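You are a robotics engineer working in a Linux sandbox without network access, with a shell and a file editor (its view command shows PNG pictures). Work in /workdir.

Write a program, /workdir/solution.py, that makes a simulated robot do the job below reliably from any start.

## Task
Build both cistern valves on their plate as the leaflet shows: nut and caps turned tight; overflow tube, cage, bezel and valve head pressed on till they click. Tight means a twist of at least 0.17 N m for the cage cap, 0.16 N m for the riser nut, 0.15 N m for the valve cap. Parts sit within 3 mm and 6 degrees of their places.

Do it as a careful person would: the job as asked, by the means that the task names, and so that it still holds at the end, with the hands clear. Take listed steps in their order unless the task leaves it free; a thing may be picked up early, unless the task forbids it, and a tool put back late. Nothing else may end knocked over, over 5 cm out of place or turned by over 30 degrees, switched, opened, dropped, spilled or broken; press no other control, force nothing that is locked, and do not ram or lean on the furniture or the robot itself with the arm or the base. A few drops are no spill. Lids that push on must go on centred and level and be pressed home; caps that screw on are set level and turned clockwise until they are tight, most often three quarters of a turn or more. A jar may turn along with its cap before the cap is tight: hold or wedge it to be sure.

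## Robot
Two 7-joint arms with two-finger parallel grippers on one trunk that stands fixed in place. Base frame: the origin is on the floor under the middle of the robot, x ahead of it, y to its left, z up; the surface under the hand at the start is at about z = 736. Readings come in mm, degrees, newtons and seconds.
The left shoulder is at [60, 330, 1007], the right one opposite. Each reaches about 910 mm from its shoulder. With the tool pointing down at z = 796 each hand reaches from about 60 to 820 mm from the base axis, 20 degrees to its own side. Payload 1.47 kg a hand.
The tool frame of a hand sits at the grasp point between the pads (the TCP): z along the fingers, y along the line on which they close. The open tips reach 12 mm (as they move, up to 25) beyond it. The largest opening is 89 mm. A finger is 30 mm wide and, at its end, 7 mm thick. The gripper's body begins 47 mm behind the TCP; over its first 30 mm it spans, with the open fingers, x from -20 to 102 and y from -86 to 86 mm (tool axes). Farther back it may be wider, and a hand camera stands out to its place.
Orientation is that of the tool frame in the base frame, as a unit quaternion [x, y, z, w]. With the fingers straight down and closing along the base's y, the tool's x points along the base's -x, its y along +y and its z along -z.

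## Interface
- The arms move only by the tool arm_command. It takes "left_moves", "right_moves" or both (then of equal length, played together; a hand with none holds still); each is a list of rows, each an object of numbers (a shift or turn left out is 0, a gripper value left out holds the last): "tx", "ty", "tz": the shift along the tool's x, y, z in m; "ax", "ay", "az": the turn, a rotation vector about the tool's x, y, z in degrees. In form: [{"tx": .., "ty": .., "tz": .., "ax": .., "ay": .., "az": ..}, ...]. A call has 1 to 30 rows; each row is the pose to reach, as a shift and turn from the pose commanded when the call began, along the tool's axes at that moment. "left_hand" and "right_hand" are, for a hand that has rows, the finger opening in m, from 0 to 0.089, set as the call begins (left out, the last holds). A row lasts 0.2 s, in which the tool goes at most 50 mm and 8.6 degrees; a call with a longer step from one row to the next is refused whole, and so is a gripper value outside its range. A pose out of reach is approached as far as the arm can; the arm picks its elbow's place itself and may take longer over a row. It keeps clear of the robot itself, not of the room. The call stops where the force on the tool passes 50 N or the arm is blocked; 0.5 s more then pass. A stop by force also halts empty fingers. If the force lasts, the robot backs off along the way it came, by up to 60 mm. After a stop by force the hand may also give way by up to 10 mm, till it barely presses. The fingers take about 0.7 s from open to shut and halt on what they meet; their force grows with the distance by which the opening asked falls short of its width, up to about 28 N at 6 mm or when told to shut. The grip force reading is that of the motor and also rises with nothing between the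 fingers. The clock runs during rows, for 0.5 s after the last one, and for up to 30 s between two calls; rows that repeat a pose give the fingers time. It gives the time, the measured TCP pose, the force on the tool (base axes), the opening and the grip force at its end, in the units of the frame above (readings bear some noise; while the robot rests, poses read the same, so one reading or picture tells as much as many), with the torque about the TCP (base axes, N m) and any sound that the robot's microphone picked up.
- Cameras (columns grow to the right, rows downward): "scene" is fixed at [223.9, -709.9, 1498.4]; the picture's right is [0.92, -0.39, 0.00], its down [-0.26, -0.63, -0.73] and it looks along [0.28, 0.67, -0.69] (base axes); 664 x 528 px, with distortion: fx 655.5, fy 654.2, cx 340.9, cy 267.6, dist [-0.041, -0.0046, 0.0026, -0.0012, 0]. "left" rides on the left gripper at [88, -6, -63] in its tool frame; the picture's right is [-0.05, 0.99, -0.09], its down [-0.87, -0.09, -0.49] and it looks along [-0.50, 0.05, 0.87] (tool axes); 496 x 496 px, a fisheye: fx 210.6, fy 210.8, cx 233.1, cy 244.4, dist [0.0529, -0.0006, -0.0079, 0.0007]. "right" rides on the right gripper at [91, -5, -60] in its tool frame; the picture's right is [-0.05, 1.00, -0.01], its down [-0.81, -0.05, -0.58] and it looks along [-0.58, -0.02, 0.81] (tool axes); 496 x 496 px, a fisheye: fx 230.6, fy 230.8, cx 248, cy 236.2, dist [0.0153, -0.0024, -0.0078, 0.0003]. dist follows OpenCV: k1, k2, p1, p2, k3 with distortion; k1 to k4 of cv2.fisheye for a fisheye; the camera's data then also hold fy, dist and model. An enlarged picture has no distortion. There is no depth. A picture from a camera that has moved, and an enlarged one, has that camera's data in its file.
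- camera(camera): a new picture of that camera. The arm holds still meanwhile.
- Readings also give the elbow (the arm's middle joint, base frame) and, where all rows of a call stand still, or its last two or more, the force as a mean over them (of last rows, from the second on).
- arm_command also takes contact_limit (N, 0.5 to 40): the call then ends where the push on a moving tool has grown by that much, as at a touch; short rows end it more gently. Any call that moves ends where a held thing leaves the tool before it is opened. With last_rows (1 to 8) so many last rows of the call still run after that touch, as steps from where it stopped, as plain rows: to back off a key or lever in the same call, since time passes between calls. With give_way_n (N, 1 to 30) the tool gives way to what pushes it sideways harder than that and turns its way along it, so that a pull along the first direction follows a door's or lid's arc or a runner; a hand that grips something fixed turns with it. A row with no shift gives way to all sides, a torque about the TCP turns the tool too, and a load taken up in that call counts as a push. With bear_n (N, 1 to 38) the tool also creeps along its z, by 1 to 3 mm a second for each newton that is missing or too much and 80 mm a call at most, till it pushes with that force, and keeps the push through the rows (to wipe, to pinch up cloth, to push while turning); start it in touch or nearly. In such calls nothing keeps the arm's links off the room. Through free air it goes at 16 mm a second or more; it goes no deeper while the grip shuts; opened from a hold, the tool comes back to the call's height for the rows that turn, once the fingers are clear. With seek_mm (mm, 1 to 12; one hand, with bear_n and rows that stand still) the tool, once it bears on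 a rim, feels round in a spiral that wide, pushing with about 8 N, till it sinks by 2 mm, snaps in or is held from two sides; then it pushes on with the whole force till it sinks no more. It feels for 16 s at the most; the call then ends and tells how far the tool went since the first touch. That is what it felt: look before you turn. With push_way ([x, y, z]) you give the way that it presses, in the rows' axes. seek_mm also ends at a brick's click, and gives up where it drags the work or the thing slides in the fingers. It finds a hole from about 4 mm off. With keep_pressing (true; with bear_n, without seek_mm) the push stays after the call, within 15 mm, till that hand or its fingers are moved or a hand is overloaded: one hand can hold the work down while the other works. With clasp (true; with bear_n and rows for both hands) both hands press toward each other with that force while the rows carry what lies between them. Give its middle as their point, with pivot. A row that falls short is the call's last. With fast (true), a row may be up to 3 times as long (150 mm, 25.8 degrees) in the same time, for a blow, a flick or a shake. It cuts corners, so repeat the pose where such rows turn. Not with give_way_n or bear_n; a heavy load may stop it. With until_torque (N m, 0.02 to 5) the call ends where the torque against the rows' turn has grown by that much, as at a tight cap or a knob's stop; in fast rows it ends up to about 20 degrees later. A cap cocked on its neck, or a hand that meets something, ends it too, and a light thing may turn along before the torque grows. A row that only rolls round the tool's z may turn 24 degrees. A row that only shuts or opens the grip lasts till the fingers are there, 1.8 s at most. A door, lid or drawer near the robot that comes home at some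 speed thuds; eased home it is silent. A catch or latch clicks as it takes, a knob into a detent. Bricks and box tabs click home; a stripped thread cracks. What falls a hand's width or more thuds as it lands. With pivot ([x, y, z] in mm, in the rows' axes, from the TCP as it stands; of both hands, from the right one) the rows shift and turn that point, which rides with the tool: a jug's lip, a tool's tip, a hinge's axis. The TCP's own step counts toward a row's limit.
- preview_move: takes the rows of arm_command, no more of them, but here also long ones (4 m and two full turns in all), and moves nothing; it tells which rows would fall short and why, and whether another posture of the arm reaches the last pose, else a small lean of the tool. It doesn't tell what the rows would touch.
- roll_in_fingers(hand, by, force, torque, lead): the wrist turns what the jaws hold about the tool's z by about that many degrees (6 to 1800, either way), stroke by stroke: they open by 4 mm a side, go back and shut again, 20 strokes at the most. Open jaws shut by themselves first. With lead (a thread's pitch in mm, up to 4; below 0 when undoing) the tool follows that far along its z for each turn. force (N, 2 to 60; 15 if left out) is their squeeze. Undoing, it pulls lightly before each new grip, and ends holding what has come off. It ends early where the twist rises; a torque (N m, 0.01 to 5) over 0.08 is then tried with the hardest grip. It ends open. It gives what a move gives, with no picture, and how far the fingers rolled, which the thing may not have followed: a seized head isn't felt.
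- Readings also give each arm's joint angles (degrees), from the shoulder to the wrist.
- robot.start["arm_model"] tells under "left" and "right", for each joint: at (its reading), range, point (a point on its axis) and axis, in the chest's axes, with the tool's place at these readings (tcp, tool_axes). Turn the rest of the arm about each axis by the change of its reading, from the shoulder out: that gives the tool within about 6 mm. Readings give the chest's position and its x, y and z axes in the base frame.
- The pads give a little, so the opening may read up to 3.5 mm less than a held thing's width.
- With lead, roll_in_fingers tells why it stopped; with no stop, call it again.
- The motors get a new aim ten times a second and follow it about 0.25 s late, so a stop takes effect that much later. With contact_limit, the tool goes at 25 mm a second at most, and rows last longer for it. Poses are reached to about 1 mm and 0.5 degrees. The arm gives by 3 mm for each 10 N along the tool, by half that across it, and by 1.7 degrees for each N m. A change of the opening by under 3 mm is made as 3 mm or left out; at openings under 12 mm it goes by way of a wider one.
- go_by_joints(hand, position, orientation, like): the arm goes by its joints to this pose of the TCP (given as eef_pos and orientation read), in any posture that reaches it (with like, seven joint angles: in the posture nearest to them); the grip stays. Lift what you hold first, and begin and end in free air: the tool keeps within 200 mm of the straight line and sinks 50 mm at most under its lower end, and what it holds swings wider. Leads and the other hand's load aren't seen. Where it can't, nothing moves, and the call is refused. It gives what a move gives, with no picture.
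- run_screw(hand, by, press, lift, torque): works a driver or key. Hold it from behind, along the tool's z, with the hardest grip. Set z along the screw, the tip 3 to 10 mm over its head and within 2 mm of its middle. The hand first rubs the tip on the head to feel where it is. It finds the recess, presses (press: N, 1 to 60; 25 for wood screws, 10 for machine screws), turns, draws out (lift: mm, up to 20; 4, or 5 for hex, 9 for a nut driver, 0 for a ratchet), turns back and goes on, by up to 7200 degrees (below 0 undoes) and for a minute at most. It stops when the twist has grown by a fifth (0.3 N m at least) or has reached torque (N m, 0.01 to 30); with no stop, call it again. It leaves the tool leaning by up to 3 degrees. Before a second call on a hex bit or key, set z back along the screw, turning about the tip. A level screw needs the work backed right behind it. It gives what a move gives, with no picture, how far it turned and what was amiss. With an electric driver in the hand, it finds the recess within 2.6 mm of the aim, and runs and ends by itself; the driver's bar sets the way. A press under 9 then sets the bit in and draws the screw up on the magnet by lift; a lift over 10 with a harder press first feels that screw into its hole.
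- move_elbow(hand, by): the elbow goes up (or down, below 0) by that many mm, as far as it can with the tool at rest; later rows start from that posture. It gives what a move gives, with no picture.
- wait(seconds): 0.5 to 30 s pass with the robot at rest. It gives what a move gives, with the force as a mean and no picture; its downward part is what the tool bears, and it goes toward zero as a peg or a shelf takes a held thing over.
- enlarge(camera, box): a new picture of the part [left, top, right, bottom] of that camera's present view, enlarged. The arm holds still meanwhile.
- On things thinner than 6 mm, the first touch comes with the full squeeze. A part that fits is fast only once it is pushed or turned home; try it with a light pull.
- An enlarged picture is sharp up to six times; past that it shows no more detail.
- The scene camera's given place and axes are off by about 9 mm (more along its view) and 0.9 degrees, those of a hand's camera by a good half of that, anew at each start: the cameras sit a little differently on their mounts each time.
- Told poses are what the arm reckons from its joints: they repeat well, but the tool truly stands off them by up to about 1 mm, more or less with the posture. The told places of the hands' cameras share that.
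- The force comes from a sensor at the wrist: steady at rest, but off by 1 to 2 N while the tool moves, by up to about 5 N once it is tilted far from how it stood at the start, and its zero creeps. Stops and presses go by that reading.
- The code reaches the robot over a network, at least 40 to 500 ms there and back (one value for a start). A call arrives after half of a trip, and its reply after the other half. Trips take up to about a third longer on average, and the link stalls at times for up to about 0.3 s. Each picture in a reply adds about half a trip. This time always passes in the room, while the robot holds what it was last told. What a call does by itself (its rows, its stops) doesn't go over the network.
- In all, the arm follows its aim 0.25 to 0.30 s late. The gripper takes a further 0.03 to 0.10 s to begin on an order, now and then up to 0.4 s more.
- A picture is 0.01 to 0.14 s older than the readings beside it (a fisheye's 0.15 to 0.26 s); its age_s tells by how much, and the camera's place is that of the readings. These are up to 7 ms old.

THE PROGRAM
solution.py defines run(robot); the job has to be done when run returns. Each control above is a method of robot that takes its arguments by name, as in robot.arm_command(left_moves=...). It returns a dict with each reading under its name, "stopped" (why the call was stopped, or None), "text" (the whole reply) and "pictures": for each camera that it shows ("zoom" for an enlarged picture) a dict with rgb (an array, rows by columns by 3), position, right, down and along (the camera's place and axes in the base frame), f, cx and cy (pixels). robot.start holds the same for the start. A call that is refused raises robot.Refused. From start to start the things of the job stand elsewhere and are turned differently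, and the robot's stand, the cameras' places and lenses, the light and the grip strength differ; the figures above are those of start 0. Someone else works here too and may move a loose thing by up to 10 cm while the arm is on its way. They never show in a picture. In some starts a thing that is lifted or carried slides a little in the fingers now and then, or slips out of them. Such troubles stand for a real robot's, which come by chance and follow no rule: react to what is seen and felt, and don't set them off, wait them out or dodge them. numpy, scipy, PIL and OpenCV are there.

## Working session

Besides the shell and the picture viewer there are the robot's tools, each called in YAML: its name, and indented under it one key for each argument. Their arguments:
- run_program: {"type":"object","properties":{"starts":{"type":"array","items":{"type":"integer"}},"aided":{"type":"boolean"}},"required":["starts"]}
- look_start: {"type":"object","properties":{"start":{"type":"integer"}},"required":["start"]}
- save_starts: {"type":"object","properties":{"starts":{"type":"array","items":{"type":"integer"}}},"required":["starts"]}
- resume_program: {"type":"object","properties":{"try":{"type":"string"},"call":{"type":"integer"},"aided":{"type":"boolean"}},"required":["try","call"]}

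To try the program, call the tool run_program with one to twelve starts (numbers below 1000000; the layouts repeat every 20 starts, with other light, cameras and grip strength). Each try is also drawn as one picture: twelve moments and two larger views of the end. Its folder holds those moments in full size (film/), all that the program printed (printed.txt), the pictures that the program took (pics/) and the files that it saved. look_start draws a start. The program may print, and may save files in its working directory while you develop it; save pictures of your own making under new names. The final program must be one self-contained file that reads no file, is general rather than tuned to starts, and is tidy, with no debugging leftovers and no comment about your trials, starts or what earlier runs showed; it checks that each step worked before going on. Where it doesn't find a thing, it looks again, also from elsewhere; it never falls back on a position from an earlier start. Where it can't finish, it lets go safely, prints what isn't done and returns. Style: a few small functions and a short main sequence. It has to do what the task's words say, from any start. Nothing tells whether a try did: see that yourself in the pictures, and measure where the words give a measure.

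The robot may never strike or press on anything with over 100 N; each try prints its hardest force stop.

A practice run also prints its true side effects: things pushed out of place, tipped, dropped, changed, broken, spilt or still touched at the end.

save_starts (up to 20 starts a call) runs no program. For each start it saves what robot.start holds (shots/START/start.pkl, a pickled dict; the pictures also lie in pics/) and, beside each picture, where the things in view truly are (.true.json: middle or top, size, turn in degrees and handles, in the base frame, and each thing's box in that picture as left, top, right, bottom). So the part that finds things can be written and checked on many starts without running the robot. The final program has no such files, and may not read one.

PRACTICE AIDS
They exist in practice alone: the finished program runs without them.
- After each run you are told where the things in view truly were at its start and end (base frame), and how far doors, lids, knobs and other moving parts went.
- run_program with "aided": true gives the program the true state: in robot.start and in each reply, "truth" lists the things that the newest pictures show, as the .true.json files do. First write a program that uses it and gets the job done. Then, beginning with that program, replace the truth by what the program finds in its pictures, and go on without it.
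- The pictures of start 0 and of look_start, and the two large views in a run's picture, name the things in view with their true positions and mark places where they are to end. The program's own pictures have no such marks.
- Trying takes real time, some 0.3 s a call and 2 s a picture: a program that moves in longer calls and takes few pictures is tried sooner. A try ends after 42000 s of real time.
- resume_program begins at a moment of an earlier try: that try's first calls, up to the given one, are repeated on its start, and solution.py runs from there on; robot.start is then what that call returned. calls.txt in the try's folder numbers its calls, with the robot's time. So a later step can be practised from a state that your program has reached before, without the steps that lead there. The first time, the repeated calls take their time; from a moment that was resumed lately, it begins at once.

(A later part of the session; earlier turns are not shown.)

```bash
cd /workdir && cat src/5_work.py src/6_hands.py
```

```text
# ---------------------------------------------------------------- getting about

LOOKOUTS = [(420, 140), (680, 140), (680, 440), (400, 440)]


def travel(arm, bench, goal, stay_high=False):
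    """Goes up, across above everything on the table, and down to the goal."""
    points = bench.obstacles()
    tallest = max([body.skin[:, 2].max() for body in bench.loose.values()], default=bench.level)
    tree = cKDTree(points)

    def is_free(hand):
        load = arm.held.moved(hand.at, hand.axes).skin if arm.held else hand.at[None]
        return min(hand.lowest - tallest, load[:, 2].min() - tallest, hand.gap(points), tree.query(load)[0].min()) > 14

    for height in max(arm.hand.at[2], goal.at[2]) + np.arange(0, 300, 12):
        corners = [hand.moved((height - hand.at[2]) * UP) for hand in (arm.hand, goal)]
        if all(is_free(hand) for hand in arm.between(*corners, np.linspace(0, 1, 25))):
            if arm.follow(arm.path(*corners), None if arm.held else goal.width):
                raise Trouble(f"the {arm.name} arm was stopped on its way")
            arm.untwist(bench.level + 380)
            return arm.go(corners[1] if stay_high else goal)
    raise Trouble(f"no free way for the {arm.name} arm")


def make_way(arms, worker, bench):
    """Takes every arm but the working one out to its side."""
    for arm in arms:
        rest = Hand(np.array([420, 550 * arm.side, bench.level + 260]), pointing_down(30 * arm.side), OPEN)
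        if arm is not worker and norm(arm.hand.at - rest.at) > 20:
            travel(arm, bench, rest)


def overview(arm, bench, x, y):
    axes = pointing_down(0, 22)
    travel(arm, bench, Hand(np.array([x, y, bench.level + 430]) - axes @ arm.eye, axes, OPEN))
    return arm.overview(bench.level)


# ---------------------------------------------------------------- getting ready

def find_seat(arm, bench):
    """The flush valve's seat, roughly."""
    for x, y in LOOKOUTS:
        view = overview(arm, bench, x, y * arm.side)
        places = grid(np.arange(-100, 301, 100) + x, np.arange(-250, 251, 100) + y * arm.side, [bench.level + PLATE_HEIGHT])
        score, seat = max((search(Body("seat", place, UP, scale), [view], around(50, 0, 2))
                           for place in places for scale in (0.96, 1.02, 1.08)), key=first)
        if score > 0.52:
            return seat
    raise Trouble("the plate was not found")


def calibrate(arm, bench, outlet):
    """Views the seat's dark outlet from several poses, to learn how the camera sits and the kit's size."""
    arm.mount[:] = 0
    rows, sides = [], []
    roll = -1 if arm.attitude(arm.hand)[2] < 0 else 1
    for angle, *offset in ((80, 0, 0, 380), (80, 90, 60, 230), (80, -20, -70, 230), (0, 40, 0, 230),
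                           (-80, -20, 70, 230), (-80, 90, -60, 230), (-80, 120, 0, 380)):
        axes = pointing_down(bearing(outlet.foot - arm.shoulder) + roll * angle)
        arm.go(Hand(outlet.foot + axes @ (np.array(offset) * [1, 1, -1] - arm.eye), axes, OPEN))
        view = arm.look(outlet, 25)
        ray = frame(outlet.foot - view.eye, view.axes[:, 0])
        seen = search(outlet, [view], around(20, 0, 1.5))[1]
        match, seen = fit(search(seen, [view], around(3, 11) * [1, 1, 5] @ ray.T)[1], [view], (20, 20, 20))
        if match > 0.74:
            way, weigh = seen.foot - view.eye, (ray * [1, 1, 0.3]).T
            rows.append(weigh @ np.c_[view.axes, np.radians(np.cross(view.axes.T, way)).T, way, -np.eye(3, 2)])
            sides.append(weigh @ (outlet.foot - seen.foot))
    if len(rows) < 5:
        raise Trouble(f"the {arm.name} camera does not show the seat clearly")
    found = np.linalg.lstsq(np.vstack(rows), np.concatenate(sides), rcond=None)[0]
    print('  resid',abs(np.vstack(rows)@found-np.concatenate(sides)).max())
    arm.mount[:] = found[:6]
    return replace(outlet, foot=outlet.foot + np.r_[found[7:], 0], scale=outlet.scale * (1 + found[6]))


def find_inlet(arm, outlet):
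    guess = Body("inlet", outlet.foot + 124.6 * outlet.scale * heading(-90), UP, outlet.scale)
    view = arm.look(guess, 70)
    match, inlet = fit(search(guess, [view], around(70, 0, 2))[1], [view], (3, 3, 0))
    if match < 0.3:
        raise Trouble("the inlet was not found")
    arm.white = view.tint(np.linspace(inlet.foot, outlet.foot, 30)[10:16])
    return inlet


def feel_table(arm, bench):
    """Touches the table at a free spot, to tie the arm's heights to those that its camera sees."""
    room = cKDTree(bench.obstacles()[:, :2]).query(bench.spots[:, :2])[0]
    spot = bench.spots[np.argmax(np.minimum(room, 75) - 0.1 * norm(bench.spots[:, :2] - [480, 300 * arm.side]))]
    hand = Hand(spot + fingertip(0) * UP, pointing_down(bearing(spot - arm.shoulder)), 0)
    travel(arm, bench, hand.moved(120 * UP))
    rise = arm.touch(hand, 26)
    arm.datum -= rise
    arm.aim, arm.hand = arm.aim.moved(-rise), arm.hand.moved(-rise)


def get_ready(arms, bench):
    """Finds the plate, calibrates both cameras on it and looks the whole table over."""
    make_way(arms, arms[0], bench)
    outlet = replace(find_seat(arms[0], bench), name="outlet")
    views, scales = [], []
    for arm in arms:
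        make_way(arms, arm, bench)
        outlet = calibrate(arm, bench, outlet)
        bench.fitted = {"outlet": outlet, "seat": replace(outlet, name="seat"), "inlet": find_inlet(arm, outlet)}
        bench.level, bench.scale = outlet.foot[2] - PLATE_HEIGHT * outlet.scale, outlet.scale
        views += [overview(arm, bench, x, y * arm.side) for x, y in LOOKOUTS]
    bench.take_stock(views, [step.name for step in LEAFLET])
    for arm in arms:
        make_way(arms, arm, bench)
        feel_table(arm, bench)


def look_for(arms, bench, name, near):
    """Looks the table over for a part that isn't where it was, beginning near its last place."""
    fallen = bench.loose.pop(name, None) is None
    places = [(arm, x, y * arm.side) for arm in arms for x, y in LOOKOUTS]
    views = []
    for arm, x, y in sorted(places, key=lambda place: norm(near[:2] - place[1:] - [60, 0])):
        make_way(arms, arm, bench)
        views.append(overview(arm, bench, x, y))
        if len(views) % 2 == 0:
            bench.take_stock(views, [name], fallen)
        if name in bench.loose:
            return
    raise Trouble(f"the {name} is nowhere to be seen")


# ---------------------------------------------------------------- choosing poses

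def effort(arm, hand, points):
    """How awkward a pose is, for the arm's limits and for nearby things; infinite if it won't do."""
    slack, roll = min(arm.slack(hand), arm.slack(hand.moved(40 * UP)), arm.leeway(hand)), arm.attitude(hand)[2]
    if slack < 2 or abs(roll) > 145 or arm.bend(hand) < 20:
        return np.inf
    gap = min(hand.gap(points), hand.back(25).gap(points))
    return 120 / gap + 40 / slack + (roll / 90) ** 2 if gap > 0.5 else np.inf


def nearest(arms, body):
    return min(arms, key=lambda arm: norm(arm.shoulder - body.foot))


def easiest(arm, hands, points):
    cost, hand = min(((effort(arm, hand, points), hand) for hand in hands), key=first)
    if cost == np.inf:
        raise Trouble(f"no room for the {arm.name} hand")
    return hand


def carried(hand, body, goal, angle=0):
    """Where the hand is once the body in it is at the goal, turned by the angle about the vertical."""
    rotation = turn(angle * UP) @ turn(swing(body.axis, goal.axis))
    return hand.moved(goal.middle - rotation @ body.middle, rotation)


def best_carry(arm, hand, body, goal, points):
    """The least awkward way to have the body at the goal: (effort, hand)."""
    hands = [carried(hand, body, goal, angle) for angle in range(0, 360, 15)]
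    return min(((effort(arm, hand.opened(10), points), hand) for hand in hands), key=first)


def grip_on(body, depth, angle, lean=0):
    """The hand with its fingers on the body and their tips that far below its top."""
    axes = frame(body.axis, UP + [0.01, 0, 0]) @ pointing_down(angle, lean)
    width = 2 * body.scale * body.shape.radius_between((body.height - depth) / body.scale, np.inf)
    return Hand(body.top - depth * body.axis, axes, width).back(fingertip(width))


def grips(body, hold, floor):
    """Ways to take a part: (cost, the fingers' lean against its axis, the hand with its fingers on it)."""
    if body.upright:
        depth, bite, leans, sides = hold * body.scale, 0, (0, 10, 20, 30, 38, -15, -25), (0, -7, 7)
    else:
        depth, bite, leans, sides = 0.31 * body.height, 10, (-45, -37, -55, -75, -90, -105, -120, 75, 90, 105, 120, 135), (0,)
    for angle, lean, side in itertools.product(range(0, 360, 10), leans, sides):
        hand = grip_on(body, depth, angle, lean)
        hand = hand.moved(hand.axes @ [-side, 0, bite])
        if hand.axes[2, 2] < -0.5:
            short = max(0, floor - hand.lowest) / -hand.axes[2, 2]
            if short < (depth - 3 if body.upright else bite):
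                yield short + 2 * abs(side), lean, hand.back(short)


def choose_grip(arms, bench, step):
    """The arm and the open hand's pose that get the part to its place with the fewest changes of grip."""
    body, home = bench.loose[step.name], bench.home(step)
    points = bench.obstacles(step.name)
    points = points[norm(points - body.middle) < 350]
    options = []
    for arm in arms:
        reaches = arm.slack(Hand(home.foot + (entry(bench, home) + body.height) * UP, pointing_down(0), 0)) > 12
        for cost, lean, hand in grips(body, step.hold, bench.level + 2):
            if body.upright:
                cost += 0 if reaches and lean == 0 else 80 + abs(lean)
            else:
                cost += 10 * hand.axes[2, 2] + 30 * abs(hand.axes[2, 1]) + (80 if abs(lean) > 55 else 0)
            options += [(cost + extra + effort(arm, hand.opened(room), points), arm, hand, room)
                        for room, extra in ((14, 0), (7, 10))]
    cost, *choice = min(options, key=first)
    if cost == np.inf:
        raise Trouble(f"no way to take the {step.name}")
    return choice


def entry(bench, home):
    """How far above its home a part is clear of everything on its valve."""
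    return max(other.top[2] for other in bench.stack(home)) - home.foot[2]


# ---------------------------------------------------------------- handling

def measure(arm, bench, body, hover, reach, tilt, others=()):
    """Finds a body from straight above it and from the hover pose, where the arm then is."""
    travel(arm, bench, hover.moved((body.middle - hover.at - hover.axes @ arm.eye) * FLAT), stay_high=True)
    above = arm.look(body)
    travel(arm, bench, hover)
    near = arm.look(body)
    match, seen = locate(body, [near, above], around(reach), (2, 2, 2), tilt, others)
    print('  measure',body.name,arm.name,'%.2f col %.1f'%(match,near.off_colour(seen, others)),(seen.foot-body.foot)@frame(UP,near.axes[:,0]))
    if match < 0.35 or body.name in bench.loose and near.off_colour(seen) > 5:
        raise Trouble(f"the {body.name} is not where it was")
    return seen


def close_on(arm, body, width):
    """Shuts the fingers on a part; on rubber only so far that it keeps its shape."""
    squeeze = RUBBER.get(body.name, 0)
    for tries in range(8):
        arm.grip(width - squeeze if squeeze else 0)
        print('  close',body.name,'%.1f %.1f'%(width,arm.hand.width-width))
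        if not squeeze or abs(width - arm.hand.width - squeeze) < 0.3 * squeeze + tries / 8:
            break
        arm.grip(width + 4)
    if abs(width - arm.hand.width - 0.8 * max(squeeze, 1)) > 3.3:
        raise Trouble(f"the fingers missed the {body.name}")
    arm.holds(body)
    flat = max(0, 1 - (arm.hand.width + 0.7) / width) * (squeeze > 0)
    arm.held = replace(arm.held, foot=arm.held.foot * [1, 0, 1], axis=unit(arm.held.axis * [1, 0, 1]), squash=(0, flat, 0))


def pick(arm, bench, body, hand, room):
    hover = hand.opened(room).back(25 + (body.top[2] - hand.lowest if body.upright else 35))
    seen = measure(arm, bench, body, hover, 9, leeway(body)[1])
    low = replace(carried(hand, body, seen), width=2 * body.radius).opened(room)
    low = low.moved((seen.foot[2] - low.lowest) * UP)
    if body.upright and body.top[2] < bench.level + 50 and low.gap(bench.obstacles(body.name)) > 3:
        rise = arm.touch(low, 6)
        seen = seen.moved(rise)
        print('  TOUCH',body.name,arm.name,'%.2f'%rise[2],'table %.2f'%(seen.foot[2]-bench.level),'mount %.2f'%(arm.mount[:3]@arm.sight[2]),'lean %.0f'%norm(arm.attitude(low)[:2]))
        arm.go(carried(hand, body, seen))
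    else:
        arm.go(carried(hand, body, seen).back(12))
        arm.feel(carried(hand, body, seen), 4, 3)
    arm.centre_on(seen.middle)
    close_on(arm, seen, hand.width)
    del bench.loose[body.name]
    arm.go(arm.aim.moved(30 * UP))
    check_load(arm)


def sees_load(arm):
    """Measures how the part sits in the fingers; tells whether it is there."""
    view = arm.look(arm.load)
    view.riders = [arm.hand]
    match, seen = locate(arm.load, [view], around(0, 10, 0.5), (1, 0.7, 0.7), 1)
    print('  LOAD',seen.name,arm.name,'%.2f'%match,(seen.foot-arm.load.foot)@frame(UP,view.axes[:,0]))
    if match > 0.35:
        arm.holds(seen)
    return match > 0.35


def check_load(arm):
    if not sees_load(arm):
        raise Trouble(f"the {arm.held.name} has slipped")


def release(arm, rise):
    body, arm.held = replace(arm.load, squash=(0, 0, 0)), None
    arm.grip(arm.hand.width + 9 + RUBBER.get(body.name, 0))
    arm.go(arm.aim.back(rise))
    return body


def choose_spot(arm, bench, helper):
    """The hand's pose that leaves its part on the table where the helper can take it, upright if the grip allows."""
    body, points = arm.load, bench.obstacles()
    tree = cKDTree(points[:, :2])
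    far = sum(np.maximum(0, abs(norm((bench.spots - a.shoulder) * FLAT) - 520) - 90) for a in (arm, helper))
    spots = bench.spots[np.argsort(far - np.minimum(tree.query(bench.spots[:, :2])[0], 110) + 0.05 * norm(bench.spots - body.middle))]
    best = np.inf, None
    for count, spot in enumerate(spots[:400]):
        if arm.held.axis[2] < -0.5:
            goal = replace(body, foot=spot, axis=UP)
            cost, hand = best_carry(arm, arm.hand, body, goal, points)
            ways = [(cost, hand, goal, [grip_on(goal, 10, angle) for angle in range(0, 360, 60)])]
        else:
            goals = [lying(body.name, body.scale, angle).moved(spot) for angle in range(0, 360, 30)]
            hands = [arm.hand.moved(-body.middle).moved(goal.middle, turn((bearing(goal.axis) - bearing(body.axis)) * UP)) for goal in goals]
            ways = [(effort(arm, hand.opened(10), points), hand, goal, [grip_on(goal, 0.31 * goal.height, 0, -45)])
                    for goal, hand in zip(goals, hands)]
        for cost, hand, goal, next_grips in ways:
            room = tree.query(goal.skin[:, :2])[0].min()
            if cost < np.inf and room > 8:
                cost += 200 / room + min(effort(helper, grip.opened(14), points) for grip in next_grips)
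                best = min(best, (cost, hand), key=first)
        if best[0] < 8 + count / 2:
            return best[1]
    raise Trouble(f"no room to set the {body.name} down")


def set_down(arm, bench, helper):
    hand = choose_spot(arm, bench, helper)
    hand = hand.moved(max(0, bench.level - hand.lowest) * UP)
    travel(arm, bench, hand.moved(8 * UP))
    if not arm.feel(hand.moved(-8 * UP), 3, 1):
        raise Trouble(f"the {arm.held.name} did not meet the table")
    body = release(arm, 75)
    bench.loose[body.name] = replace(body, foot=body.foot * FLAT + bench.level * UP, axis=UP) if body.upright else body


def fetch(arms, bench, step):
    """Gets the part into the fingers of an arm that can fit it, upright and taken from above."""
    for _ in range(4):
        arm, hand, room = choose_grip(arms, bench, step)
        make_way(arms, arm, bench)
        pick(arm, bench, bench.loose[step.name], hand, room)
        home = bench.home(step)
        if arm.held.axis[2] < -0.99 and approach(arm, bench, home)[0] < np.inf:
            return arm
        set_down(arm, bench, nearest(arms, home))
    raise Trouble(f"the {step.name} could not be brought to its valve")


def approach(arm, bench, home):
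    """The hand's pose with the part at home, by a way that the arm can go: (effort, hand)."""
    cost, hand = best_carry(arm, arm.hand, arm.load, home, bench.beside(home))
    return cost if arm.slack(hand.moved((entry(bench, home) + 20) * UP)) > 0 else np.inf, hand
```

```bash
cd /workdir && cat src/7_fit.py src/8_main.py; cat dev/hooks.py dev/m_a.py build.sh
```

```text
# ---------------------------------------------------------------- fitting

def lower(arm, hand, end, *careful):
    """Feels down to a height above the hand's pose; tells if it touched.

    Near the careful heights it goes step by step, steering out the arm's wavering and yielding to side forces.
    """
    rest = arm.force
    while (height := arm.aim.at[2] - hand.at[2]) > end + 0.1:
        goal = max([end] + [min(z + 2.5, height - 0.9) for z in careful if height > z - 3.5])
        push = (arm.force - rest) * FLAT
        give = unit(push) * np.clip(0.4 * norm(push) - 0.25, 0, 0.6)
        hand = hand.moved(give)
        steer = give + 0.7 * (hand.at - arm.hand.at) * FLAT
        if arm.feel(arm.aim.moved(steer + (goal - height) * UP), 3, 3) or arm.force[2] > rest[2] + 2.5:
            return True
    return False


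def lowest_way(bench, body, hand, wanted):
    """How near the hand can come to the wanted height above its pose without meeting the body's valve."""
    stack = np.vstack([other.skin for other in bench.stack(body)])
    return next((z for z in np.arange(wanted, 100, 0.5) if hand.moved(z * UP).gap(stack) > 0.5), 100)


def put_on(arm, bench, step):
    """Centres the held part over its post and pushes it down as far as the hand can go."""
    home, post = bench.home(step), bench.fitted[step.post]
    rise = entry(bench, home)
    hover = approach(arm, bench, home)[1].moved((rise + 20) * UP)
    bench.recentre(measure(arm, bench, post, hover, 4, 0.4 * (post.height > 80), bench.stack(post)))
    check_load(arm)
    home, post = bench.home(step), bench.fitted[step.post]
    hand = carried(arm.hand, arm.load, home)
    is_washer = step.name == "cone washer"  # which drags on the inlet while it is squeezed
    low = lowest_way(bench, home, hand, rise - 12 if is_washer else -4)
    arm.go(hand.moved((rise + 4.5) * UP))
    mouth = post.top[2] - home.foot[2] - step.neck * bench.scale
    while lower(arm, hand, low, rise, mouth, step.rest):
        height = arm.hand.at[2] - hand.at[2]
        if is_washer or height < step.rest + np.clip((mouth - step.rest) / 2, 2.5, 7):
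            arm.press(min(step.push, 28), hand.at[2] + low)
            break
        if not arm.seek():
            raise Trouble(f"the {step.name} does not go on")
        hand = hand.moved((arm.aim.at - hand.at) * FLAT)
    print(' put_on',step.name,arm.load.foot-home.foot,'low',low,'rise %.1f'%rise)
    release(arm, 30 + step.hold)
    if is_washer:
        push_on_top(arm, bench, step, home.moved(rise * UP))


def inspect(arm, bench, step):
    """Where on its valve the part now sits."""
    home, post = bench.home(step), bench.fitted[step.post]
    home = home.moved((home.middle - post.top)[2] * post.axis * FLAT)
    rise = entry(bench, home) + 2
    view = arm.look(home.moved(rise / 2 * UP), 6 + rise / 3)
    match, seen = locate(home, [view], np.outer(np.arange(-3, rise, 0.5), post.axis), (1, 1, 3), 2, bench.stack(home))
    print(' after %.2f col %.1f'%(match,view.off_colour(seen, bench.stack(home))),seen.foot-home.foot,arm.name,step.name)
    if match - 0.03 * view.off_colour(seen, bench.stack(home)) ** 2 < 0.33:
        raise Trouble(f"the {step.name} is not on its valve")
    return replace(home, foot=home.foot * FLAT + seen.foot * UP)


def push_on_top(arm, bench, step, body):
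    """Presses a part down with the fingertips on its rim."""
    rim = body.scale * body.shape.corner[body.shape.corner[:, 1] == body.shape.height, 0].min()
    width, points = 2 * rim + (-3 if step.clicks else 2.5), bench.beside(body)
    hands = [Hand(body.top, pointing_down(angle), width).back(fingertip(width)) for angle in range(0, 360, 15)]
    hand = easiest(arm, hands, points)
    low = lowest_way(bench, body, hand, bench.home(step).foot[2] - body.foot[2] - 4)
    travel(arm, bench, hand.moved(10 * UP))
    if lower(arm, hand, low, 0, low + 4):
        arm.press(step.push + 4, hand.at[2] + low)
    arm.go(hand.moved((40 + entry(bench, body) - body.height) * UP))
    arm.grip(2 * body.radius + 10)


def push_cage(arm, bench):
    """Presses the cage down by its sides, when its top is covered."""
    cage = bench.fitted["valve cage"]
    hands = [grip_on(cage, 0.5 * cage.height, angle, 55).back(-12).opened(14) for angle in range(0, 360, 10)]
    hand = easiest(arm, hands, bench.obstacles(cage.name))
    travel(arm, bench, hand.back(50))
    arm.feel(hand, 4, 4)
    arm.centre_on(cage.middle)
    arm.grip(0)
    arm.press(36, hand.at[2] - 7)
    arm.grip(hand.width)
    arm.go(hand.back(50))


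def steady(arms, bench, cap):
    """Grips the valve head from the side, as the riser would turn with the cap; gives the arm that does."""
    head = bench.fitted["valve head"]
    arm = min(arms, key=lambda arm: arm.side * (bench.fitted["seat"].foot - head.foot)[1])
    hands = [grip_on(head, 0.9 * head.height, -angle * arm.side, 90) for angle in (70, 80, 90)]
    hand = easiest(arm, [hand.opened(16).back(-7) for hand in hands], bench.beside(cap))
    make_way(arms, arm, bench)
    travel(arm, bench, hand.back(45))
    match, seen = locate(head, [arm.look(head)], around(4) @ hand.axes.T, (1, 0.1, 1), 0, [cap, *bench.stack(head)])
    print(' steady',match,seen.foot-head.foot,arm.reply[arm.name+'_joint angles'])
    if match < 0.3 or arm.feel(hand.moved((seen.foot - head.foot) * [1, 1, 0.5]), 5, 4):
        raise Trouble("the valve head cannot be held")
    arm.centre_on(seen.middle)
    arm.grip(0)
    return arm


def strokes(arms, bench, step):
    """The longest easy clockwise stroke on a cap or nut: (arm, the hand's first pose, degrees)."""
    body, points, options = bench.home(step), bench.obstacles(step.name), []
    points = points[norm(points - body.middle) < 350]
    for arm, lean in itertools.product(arms, (0, 30, 35, 40)):
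        depth = body.height - 9 if lean else step.hold * body.scale - 1
        hands = [grip_on(body, depth, angle, lean) for angle in range(360, 0, -10)]
        costs = np.array(2 * [effort(arm, hand.opened(10), points) for hand in hands])
        options += [(costs[i:i + n + 1].max() / 2 + 600 / n + lean / 2 + 80 * (lean > 0), arm, hands[i], 10 * n)
                    for i in range(36) for n in range(3, 19)]
    cost, *choice = min(options, key=first)
    if cost == np.inf:
        raise Trouble(f"no way to turn the {body.name}")
    return choice


def turned(hand, centre, start, end):
    """Poses that turn the hand clockwise, between two angles, down the thread through the centre."""
    angles = np.linspace(start, end, int(abs(end - start) / 8.2) + 2)[1:]
    return [hand.moved(-centre).moved(centre - PITCH * angle / 360 * UP, turn(-angle * UP)) for angle in angles]


def wind(arm, centre, stroke, torque):
    """Grips and turns through a stroke; gives how far it got, which is less once the twist is well past the torque.

    The hand shifts with any side force, which could lever the valve out of its snap fit.
    """
    arm.centre_on(centre)
    rest, idle, clicks = arm.strain, arm.twist(centre), arm.clicks
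    arm.grip(0)
    if arm.hand.width < 32:
        raise Trouble("the fingers missed what they should turn")
    done = firm = slow = 0
    while done < stroke and firm < 10 and arm.clicks == clicks:
        shift = 0.2 * (arm.strain - rest) * FLAT
        hand, centre = arm.aim.moved(shift), centre + shift
        stopped = arm.follow(turned(hand, centre, 0, 2 if slow else min(24, stroke - done)), until_torque=0.13 + slow / 5)
        done += wrap(bearing(hand.axes[:, 1]) - bearing(arm.aim.axes[:, 1])) + 1e-3
        excess = arm.twist(centre) - idle - torque
        firm += (excess > 0.05) + 10 * (excess > 0.2)
        slow = 5 if stopped else max(slow - 1, excess > -0.05)
        print(' %.0f:%.2f(%.0f)'%(done,excess+torque,norm((arm.strain-rest)[:2])),end='')
    print()
    return done, firm >= 10


def screw(arms, bench, step, body):
    """Turns a cap or nut down, stroke by stroke, until it is tight; gives the arm that did it."""
    arm, last, stroke = strokes(arms, bench, step)
    print(' strokes',arm.name,arm.attitude(last),stroke)
    make_way(arms, arm, bench)
    start, clicks = last.opened(10).moved(body.foot - bench.home(step).foot), arm.clicks
    travel(arm, bench, start.moved(20 * UP))
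    arm.feel(start, 3, 4)
    seen = locate(body, [arm.look(body)], around(3), (1.5, 1, 1), 0, bench.stack(body))[1]
    start = start.moved((seen.foot - body.foot) * FLAT)
    for _ in range(2600 // stroke + 2):
        done, tight = wind(arm, seen.middle, stroke, step.torque)
        arm.grip(start.width)
        if arm.clicks < clicks:
            raise Trouble("a snap fit came loose")
        if tight:
            arm.go(arm.aim.moved(40 * UP))
            return arm
        start = start.moved(-min(PITCH * done / 360, start.at[2] - last.at[2]) * UP)
        arm.follow(turned(start, seen.middle, done, 0) + [start])
    raise Trouble(f"the {step.name} does not get tight")


def tighten(arms, bench, step, body):
    """Screws a cap or nut tight, with the other hand's help where it takes that; gives the arm that turned."""
    if step.post != "valve head":
        return screw(arms, bench, step, body)
    holder = steady(arms, bench, body)
    bench.hands = [holder.hand]
    try:
        return screw([arm for arm in arms if arm is not holder], bench, step, body)
    finally:
        bench.hands = []
        holder.grip(holder.hand.width + 16)
        holder.go(holder.aim.back(120))


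# ---------------------------------------------------------------- the job

def visit(arms, bench, step):
    """Brings a hand over the part's place, unless one is there; gives its arm."""
    home = bench.home(step)
    for arm in arms:
        if norm((arm.hand.at - home.foot) * FLAT) < 25 and arm.hand.axes[2, 2] < -0.99 and arm.hand.width > 2 * home.radius:
            return arm
    arm = nearest(arms, home)
    place = home.foot + (max(entry(bench, home), home.height + step.rest) + 50) * UP
    hands = [Hand(place, pointing_down(angle), 2 * home.radius + 10) for angle in range(0, 360, 15)]
    make_way(arms, arm, bench)
    travel(arm, bench, easiest(arm, hands, bench.beside(home)))
    return arm


def make_click(arms, bench, step, suspects):
    """Presses on the suspects in turn while a click is missing, be it unheard or undone by a pop."""
    for suspect in suspects:
        if sum(arm.clicks for arm in arms) >= bench.clicks + step.clicks:
            return
        arm = visit(arms, bench, step)
        if suspect.name == "valve cage" and suspect is not step:
            push_cage(arm, bench)
        else:
            push_on_top(arm, bench, suspect, bench.home(suspect).moved(suspect.rest * UP))


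def settle(arms, bench, step):
    """Sees how the part sits on its valve, and presses or turns it home."""
    home = bench.home(step)
    below = [other for other in LEAFLET if other.clicks and other.name in [body.name for body in bench.stack(home)]]
    body = inspect(visit(arms, bench, step), bench, step)
    if body.foot[2] < home.foot[2] + step.rest + 5:
        make_click(arms, bench, step, [step] * step.clicks + (below[1:] or below))
    if step.torque:
        tighten(arms, bench, step, body)
    elif not step.clicks and body.foot[2] > home.foot[2] + 2.5:
        push_on_top(visit(arms, bench, step), bench, step, body)
    elif body.foot[2] < home.foot[2] + 2.5:
        return body
    return inspect(visit(arms, bench, step), bench, step)


def free_hands(arms, bench):
    """Opens the hands; one that carries a part sets it down first."""
    for arm in arms:
        if arm.gripping and not arm.held:
            arm.grip(arm.hand.width + 16)
        elif arm.held and (sees_load(arm) or arm.gripping):
            set_down(arm, bench, arm)
        arm.held = None


def find_again(arms, bench, step):
    """After a mishap, looks for the part on its valve and on the table."""
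    home, taken = bench.home(step), step.name not in bench.loose
    last = bench.loose.get(step.name) or arms[0].load or arms[1].load or home
    free_hands(arms, bench)
    if taken and step.name in bench.loose:
        return
    with suppress(Trouble):
        if norm((last.foot - home.foot) * FLAT) < 25 and inspect(visit(arms, bench, step), bench, step):
            bench.loose.pop(step.name, None)
            return
    look_for(arms, bench, step.name, last.middle)


def install(arms, bench, step):
    """Gets one part from the table to its place, with several tries."""
    for tries in range(7):
        try:
            if tries:
                find_again(arms, bench, step)
            if step.name in bench.loose:
                put_on(fetch(arms, bench, step), bench, step)
            body, home = settle(arms, bench, step), bench.home(step)
            if body.foot[2] < home.foot[2] + 5:
                bench.fitted[step.name], bench.clicks = home, sum(arm.clicks for arm in arms)
                return
            print(f"The {step.name} sits too high.")
            bench.loose[step.name] = body
            put_on(fetch(arms, bench, step), bench, step)
        except (Trouble, arms[0].robot.Refused) as trouble:
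            print(f"At the {step.name}: {trouble}.")
    raise Trouble(f"the {step.name} could not be fitted")


def run(robot):
    arms, bench = [Arm(robot, "left"), Arm(robot, "right")], Bench()
    try:
        get_ready(arms, bench)
        for step in LEAFLET:
            install(arms, bench, step)
    except (Trouble, robot.Refused) as trouble:
        print(f"Stopped: {trouble}. Not fitted:", ", ".join(s.name for s in LEAFLET if s.name not in bench.fitted))
    with suppress(Trouble, robot.Refused):
        free_hands(arms, bench)
        make_way(arms, None, bench)

# ======================= dev hooks
import pickle, time, traceback, io, sys
np.set_printoptions(precision=2,suppress=True,linewidth=200)
class Spy:
    def __init__(s,robot,n=0): s.r=robot; s.start=robot.start; s.Refused=robot.Refused; s.n=n; s.clock=0; s.loud=s.quiet=False
    def __getattr__(s,name):
        f=getattr(s.r,name)
        def call(**kw):
            r=f(**kw); s.n+=1; s.clock=r.get('clock',s.clock); s.last=r
            if name=='go_by_joints': print('  #%d untwist'%s.n,kw['hand'],r[kw['hand']+'_joint angles'],r['stopped'])
            if 'out of reach' in r.get('text',''): print('  #%d'%s.n,[l[:5]+l[57:] for l in r['text'].split('\n') if 'out of reach' in l],r['left_joint angles' if 'left_moves' in kw else 'right_joint angles'])
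            if name in('arm_command','roll_in_fingers','wait') and (r['stopped'] or r.get('heard') or not s.quiet and not any(f.name in('screw','release') for f in traceback.extract_stack())):
                a=kw.get('hand') or ('left' if 'left_moves' in kw else 'right' if 'right_moves' in kw else s.a); s.a=a
                o={k:(round(v,4) if isinstance(v,float) else v) for k,v in kw.items() if not k.endswith('_moves') and k not in('pivot','push_way')}
                extra={k:v for k,v in r.items() if not k.startswith(('left','right','chest','stopped')) and k not in('text','pictures','clock','truth')}
                if extra or s.loud or (o and 'contact_limit' not in o and len(kw.get(a+'_moves',[]))<2) or r['stopped'] or 'sound' in r['text']:
                    extra={k:v for k,v in r.items() if not k.startswith(('left','right','chest')) and k not in('text','pictures','clock','truth') and not k.startswith('stopped')}
                    print(f'  #{s.n} {s.clock:.0f}s',name[:4],a[0],o,len(kw.get(a+'_moves',[])),r[a+'_eef_pos'],'F',r[a+'_force'],'M',r[a+'_moment'],'w',r[a+'_grip_width'],r[a+'_grip_force'],(r['stopped'] or '')[:75],extra or '')
            return r
        return call
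class Rec:
    def append(s,o):
        with open('rec.seq','ab') as h: Pk(h).dump(o)
REC=Rec(); CLS={c.__name__:c for c in (Body,Hand,View,Bench,Step)}
class Pk(pickle.Pickler):
    def persistent_id(s,o): return o.__name__ if isinstance(o,type) and o.__name__ in CLS else None
class Unpk(pickle.Unpickler):
    def persistent_load(s,n): return CLS[n]
def dump(o,f):
    with open(f,'wb') as h: Pk(h).dump(o)
def undump(f): return Unpk(open(f,'rb')).load()
def bs(b): return f'{b.name} {b.foot} ax{np.degrees(b.axis[:2]) if b.upright else b.axis} s{b.scale:.3f}'
def wrapf(owner,name,after):
    g=owner if isinstance(owner,dict) else None
    f=g[name] if g else getattr(owner,name)
    def w(*a,**k):
        r=f(*a,**k); after(r,*a,**k); return r
    if g: g[name]=w
    else: setattr(owner,name,w)
def _enl(v,arm,*a):
    v.n=arm.robot.n; REC.append(('view',v.n,replace(v,image=cv2.imencode('.png',arm.robot.last['pictures']['zoom']['rgb'])[1]),arm.name,arm.robot.last.get('truth')))
def _ov(v,arm,level): v.n=-arm.robot.n; REC.append(('mosaic',v.n,level))
def _fit(r,body,views,*a,**k):
    if all(v.n>0 for v in views):
        REC.append(('fit',[v.n for v in views],body,r,a,k))
        if sys._getframe(2).f_code.co_name!='locate': print('  fit',[v.n for v in views],f'{r[0]:.2f}',bs(r[1]))
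def _stock(r,bench,views,*a,**k):
    REC.append(('stock',[v.n for v in views],dict(bench.__dict__,loose=dict(bench.loose),fitted=dict(bench.fitted))))
    print('stock',len(bench.loose),'level %.1f scale %.3f'%(bench.level,bench.scale),'; '.join(f'{b.name} {b.middle.round()}' for b in bench.loose.values()))
def hook():
    G=globals()
    wrapf(Arm,'enlarge',_enl); wrapf(Arm,'overview',_ov); wrapf(G,'fit',_fit); wrapf(Bench,'take_stock',_stock)
    _p=Arm.press
    def press(arm,*a):
        z=[]; f=arm.follow
        def fo(*a,**k):
            r=f(*a,**k); z.append('%.1f:%.0f(%.0f)%s'%(arm.hand.at[2],arm.force[2],norm(arm.force[:2]),arm.reply.get('heard',''))); return r
        arm.follow=fo; p=arm.hand.at
        try: return _p(arm,*a)
        finally: del arm.follow; print('  press #%d'%arm.robot.n,np.array(a),' '.join(z),'drift',(arm.hand.at-p)[:2])
    Arm.press=press
    _l=lower
    def low(arm,hand,*a):
        z=[]; f=arm.follow; F=arm.force
        def fo(*a,**k):
            r=f(*a,**k); e=arm.hand.at-hand.at; z.append('%.1f<%.1f>%.0f(%.0f)'%(e[2],norm(e[:2]),(arm.force-F)[2],norm((arm.force-F)[:2]))); return r
        arm.follow=fo
        try: return _l(arm,hand,*a)
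        finally: del arm.follow; print('  lower #%d'%arm.robot.n,np.array(a),' '.join(z).replace('-0(','0(').replace('0(0)',''),'end',((arm.hand.at-hand.at)@hand.axes)[:2])
    G['lower']=low
    wrapf(G,'locate',lambda r,b,vs,*a:(REC.append(('locate',[v.n for v in vs],b,r,a)),print('  fit loc',[v.n for v in vs],'%.2f'%r[0],bs(r[1]),r[1].foot-b.foot)))
    wrapf(G,'calibrate',lambda r,arm,*a:print('cal',arm.name,arm.mount,bs(r)))
    wrapf(G,'inspect',lambda r,arm,bench,step:tru(arm.robot,bench,step.name))
    wrapf(G,'choose_spot',lambda r,arm,*a:print(' spot',r.at,arm.attitude(r)))
    wrapf(Arm,'seek',lambda r,arm:print('  seek',r,arm.hand.at))
    wrapf(G,'feel_table',lambda r,arm,b:print('datum',arm.name,arm.datum,arm.hand.at))
    wrapf(G,'choose_grip',lambda r,arms,*a:print(' grip',r[0].name,r[1].at,r[0].attitude(r[1]),'w %.1f'%r[1].width,r[2]))
    wrapf(G,'sees_load',lambda r,arm,*a:print('  held',arm.held.foot,np.degrees(arm.held.axis[:2]),[((arm.load.middle-x['centre']).round(1).tolist(),x.get('tilt')) for x in arm.robot.last.get('truth') or [] if x['name']==arm.held.name],'q',arm.reply[arm.name+'_joint angles']))
def save(robot,arms,bench,tag):
    dump((robot.n,[{k:v for k,v in a.__dict__.items() if k not in('robot','reply')} for a in arms],bench),f'state{robot.n}.pkl')
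    print(f'== {tag} at call {robot.n}, {robot.clock:.0f}s',flush=True)
def begin(robot,state=None):
    hook(); robot=Spy(robot)
    if state is None:
        arms,bench=[Arm(robot,'left'),Arm(robot,'right')],Bench(); get_ready(arms,bench)
    else:
        robot.n,ds,bench=undump(state); arms=[]; bench.hands=[]
        r=robot.start if 'left_eef_pos' in robot.start and 'right_eef_pos' in robot.start else None
        if r is None: robot.a='left'; r=robot.wait(seconds=.5)
        for d in ds:
            a=Arm.__new__(Arm); a.__dict__.update(d); a.robot=robot; a.clicks=0; a.read(r); arms.append(a)
    return robot,arms,bench

def tru(robot,bench,name):
    for x in robot.last.get('truth') or []:
        if x['name']==name: print(' TRUE',name,x['centre'],'yaw',x.get('yaw'),'tilt',x.get('tilt'),'levels',(np.array(x['foot_top_z'])-bench.level)/bench.scale-10)
STATE=None; N=19
def run(robot):
    try:
        robot,arms,bench=begin(robot,STATE)
        for step in LEAFLET[:N]:
            if step.name in bench.fitted: continue
            save(robot,arms,bench,step.name)
            install(arms,bench,step)
        make_way(arms,None,bench)
        save(robot,arms,bench,'end')
    except Exception:
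        print(robot.last['text']); traceback.print_exc(file=sys.stdout)
    finally: print(' '*4000)
#!/bin/bash
# build.sh [dev main file]
cd /workdir; cat src/[0-9]_*.py > solution.py
if [ -n "$1" ]; then cat dev/hooks.py "$@" >> solution.py; fi
python -c "import runpy; runpy.run_path('/workdir/solution.py')" && wc -l solution.py
```

```bash
cd /workdir && cat dev/st.sh dev/sum.py dev/rec.py dev/sub.py; ls runs | tail -12; ls runs/050_start7; du -sh runs; df -h . | tail -1
```

```text
#!/bin/bash
# st.sh RUN "step pattern" [n] [exclude] [width]
awk -v p="^== $2" '/^==/{on=($0~p)} on' /workdir/runs/$1/printed.txt | grep -vE "${4:-fit loc}|^ *$" | sed 's/stopped in row \([0-9]*\) ([a-z]* hand): the \(force on the tool changed\|held thing left\|torque grew\)[^{]*/row\1 \2 /; s/ q \[.*//; s/  */ /g; s/\[ /[/g; s/ \]/]/g; s/, / /g' | head -${3:-40} | cut -c1-${5:-230}
import sys,glob,re
for d in sorted(glob.glob(f'/workdir/runs/{sys.argv[1]}*')):
    out=[]
    for l in open(d+'/printed.txt',errors='ignore'):
        m=re.match(r'== (.*) at call (\d+)',l)
        if m: out.append(f"|{m[1].split()[-1]}@{m[2]}")
        elif re.match(r'At the|The .* too high|Stopped|\S*(Trouble|Error|Refused)',l): out.append('«'+re.sub('^At the [a-z ]*: ','',l.strip())[:110]+'»')
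        elif l.startswith('  seek'): out.append('seek' if 'True' in l else 'SEEKFAIL')
        elif l.startswith(' spot'): out.append('spot')
        elif l.startswith('stock') and not out: out.append(l[:32])
        elif 'passed its limit' in l and l.startswith('  #'): out.append('FORCE')
        if re.search(r"'heard': '",l): out.append(re.search(r"'heard': '([^']*)",l)[1].replace('pop','POP'))
        if re.search(r"#\d+ \['",l): out.append('reach')
        if re.search(r"#\d+ .*left the tool",l): out.append('LEFT')
    print(d.split('/')[-1],' '.join(out)); print()
# usage: python dev/rec.py RUN first last [size] [cols]
exec(open('/workdir/dev/off0.py').read())
exec(open('/workdir/dev/hooks.py').read())
def load(run):
    f=glob.glob(f'/workdir/runs/{run}/rec.*')[0]; V={}; R=[]
    if f.endswith('pkl'): R=undump(f)
    else:
        h=open(f,'rb')
        while h.peek(1): R.append(Unpk(h).load())
    for r in R:
        if r[0]=='view': V[r[1]]=r
    def view(n):
        v=V[n][2]; w=replace(v,image=cv2.GaussianBlur(cv2.imdecode(v.image,1).astype('f'),(0,0),.8),directions=None); w.n=n; w.arm=V[n][3]; return w
    return R,view
if __name__=='__main__' and len(sys.argv)>3:
    R,view=load(sys.argv[1]); a,b=int(sys.argv[2]),int(sys.argv[3]); size=int(sys.argv[4]) if len(sys.argv)>4 else 300
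    best={}
    for r in R:
        if r[0]=='fit':
            for n in r[1]:
                k=(n,r[2].name)
                if a<=n<=b and (k not in best or r[3][0]>best[k][3][0]+.04): best[k]=r
    ims=[show(view(n),[r[3][1]],size=size,others=(r[4][2] if len(r[4])>2 else ()),text=f'{n} {nm} {r[3][0]:.2f}') for (n,nm),r in sorted(best.items())]
    cv2.imwrite('/tmp/r.png',tile(ims,int(sys.argv[5]) if len(sys.argv)>5 else 4))
def sub(f,a,b):
    import glob
    f=glob.glob(f'/workdir/src/{f}*')[0] if not '/' in f else '/workdir/'+f
    s=open(f).read(); assert s.count(a)==1,(f,a,s.count(a)); open(f,'w').write(s.replace(a,b))
044_start3
044_start4
045_start4
046_start4
047_start0
047_start3
048_start0
049_start0
050_start2
050_start5
050_start6
050_start7
calls.txt
film
film.png
pics
printed.txt
rec.seq
solution.py
state1002.pkl
state1050.pkl
state1095.pkl
state1249.pkl
state129.pkl
state189.pkl
state251.pkl
state299.pkl
state375.pkl
state422.pkl
state466.pkl
state916.pkl
state962.pkl
4.1G	runs
/dev/vda        252G  5.6G   76G   7% /
```

```bash
cd /workdir && dev/st.sh 050_start7 "valve head" 30 "xxxx" 330
```

```text
== valve head at call 1249 1782s
 grip right [596.2 -396.99 776.57] [-0. 0. -42.88] w 39.4 14
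 fit loc [1255 1252] 0.75 valve head [599.39 -397.01 739.91] ax[-0. 0.] s1.083 [3.19 -0.02 1.04]
 measure valve head right 0.75 col 0.6 [-2.45 2.04 1.04]
 #1257 1798s arm_ r {'contact_limit': 3} 11 [599.1 -397.4 753.1] F [0.1 -0.4 -0.3] M [0.01 0.02 0.01] w 54.1 0.3 row9 force on the tool changed 
 press #1259 [2. 755.98] 761.2:3(2) 761.3:-0(0) drift [0.1 0.5]
 TOUCH valve head right -0.65 table 0.19 mount 6.36 lean 0
 #1265 1807s arm_ r {'right_hand': 0.0} 1 [598.9 -396.8 768.5] F [-0.1 0.0 -1.1] M [0.01 0.0 -0.01] w 39.5 27.9 
 close valve head 39.4 0.1
 fit loc [1267] 0.65 valve head [599.64 -397.33 769.39] ax[0.05 -0.09] s1.083 [0.03 -0.04 -0.17]
 LOAD valve head right 0.65 [-0. 0.05 -0.17]
 held [0.43 -0. 37.64] [0.1 0.28] []
 #1268 1812s arm_ r {} 14 [415.0 -198.1 926.6] F [0.2 -0.3 -0.9] M [0.05 0.03 -0.01] w 28.3 0.1 row14 held thing left {'heard': 'thud'}
 #1269 1814s arm_ r {} 1 [414.9 -197.9 926.5] F [0.2 0.0 -1.0] M [0.01 0.03 0.0] w 0.0 21.5 {'heard': 'thud thud'}
 fit loc [1274 1271] 0.81 riser pipe [496.89 -154.55 778.66] ax[-0.21 -0.22] s1.083 [-0.16 0.65 -1.38]
 measure riser pipe right 0.81 col 0.9 [-0.66 0.12 -1.38]
 fit loc [1275] 0.07 valve head [496.33 -155.73 897.99] ax[-0.28 0.16] s1.083 [-0.14 0.13 0.09]
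 LOAD valve head right 0.07 [-0.18 -0.08 0.09]
 held [0.43 -0. 37.64] [0.1 0.28] []
At the valve head: the valve head has slipped.
 fit loc [1276] 0.07 valve head [496.35 -155.8 897.99] ax[-0.25 0.16] s1.083 [-0.12 0.06 0.1]
 LOAD valve head right 0.07 [-0.11 -0.09 0.1]
 held [0.43 -0. 37.64] [0.1 0.28] []
 fit loc [1279] 0.08 valve head [496.64 -154.76 860.39] ax[-0.34 0.53] s1.083 [0.1 0.16 -0.34]
 after 0.08 col 2.0 [0.1 0.16 -0.34] right valve head
 #1282 untwist right [38.7 -4.9 -6.2 98.8 -0.7 86.2 0.5] None
stock 6 level 739.1 scale 1.083 centre button [323. 223. 754.]; diaphragm [545. -476. 747.]; ring button [422. 211. 751.]; valve cap [630. 369. 749.]; button bezel [430. 6. 755.]; cage cap [547. -296. 752.]
stock 7 level 739.1 scale 1.083 centre button [323. 223. 754.]; diaphragm [545. -476. 747.]; ring button [422. 211. 751.]; valve cap [630. 369. 749.]; button bezel [430. 6. 755.]; cage cap [547. -296. 752.]; valve head [225. -350. 759.]
 grip right [231.12 -335.04 776.65] [-26.02 18.49 -82.7] w 39.4 14
 fit loc [1324 1321] 0.16 valve head [214.62 -367.88 756.] ax[0.05 0.98 0.17] s1.083 [-9.43 -3. -0.09]
```

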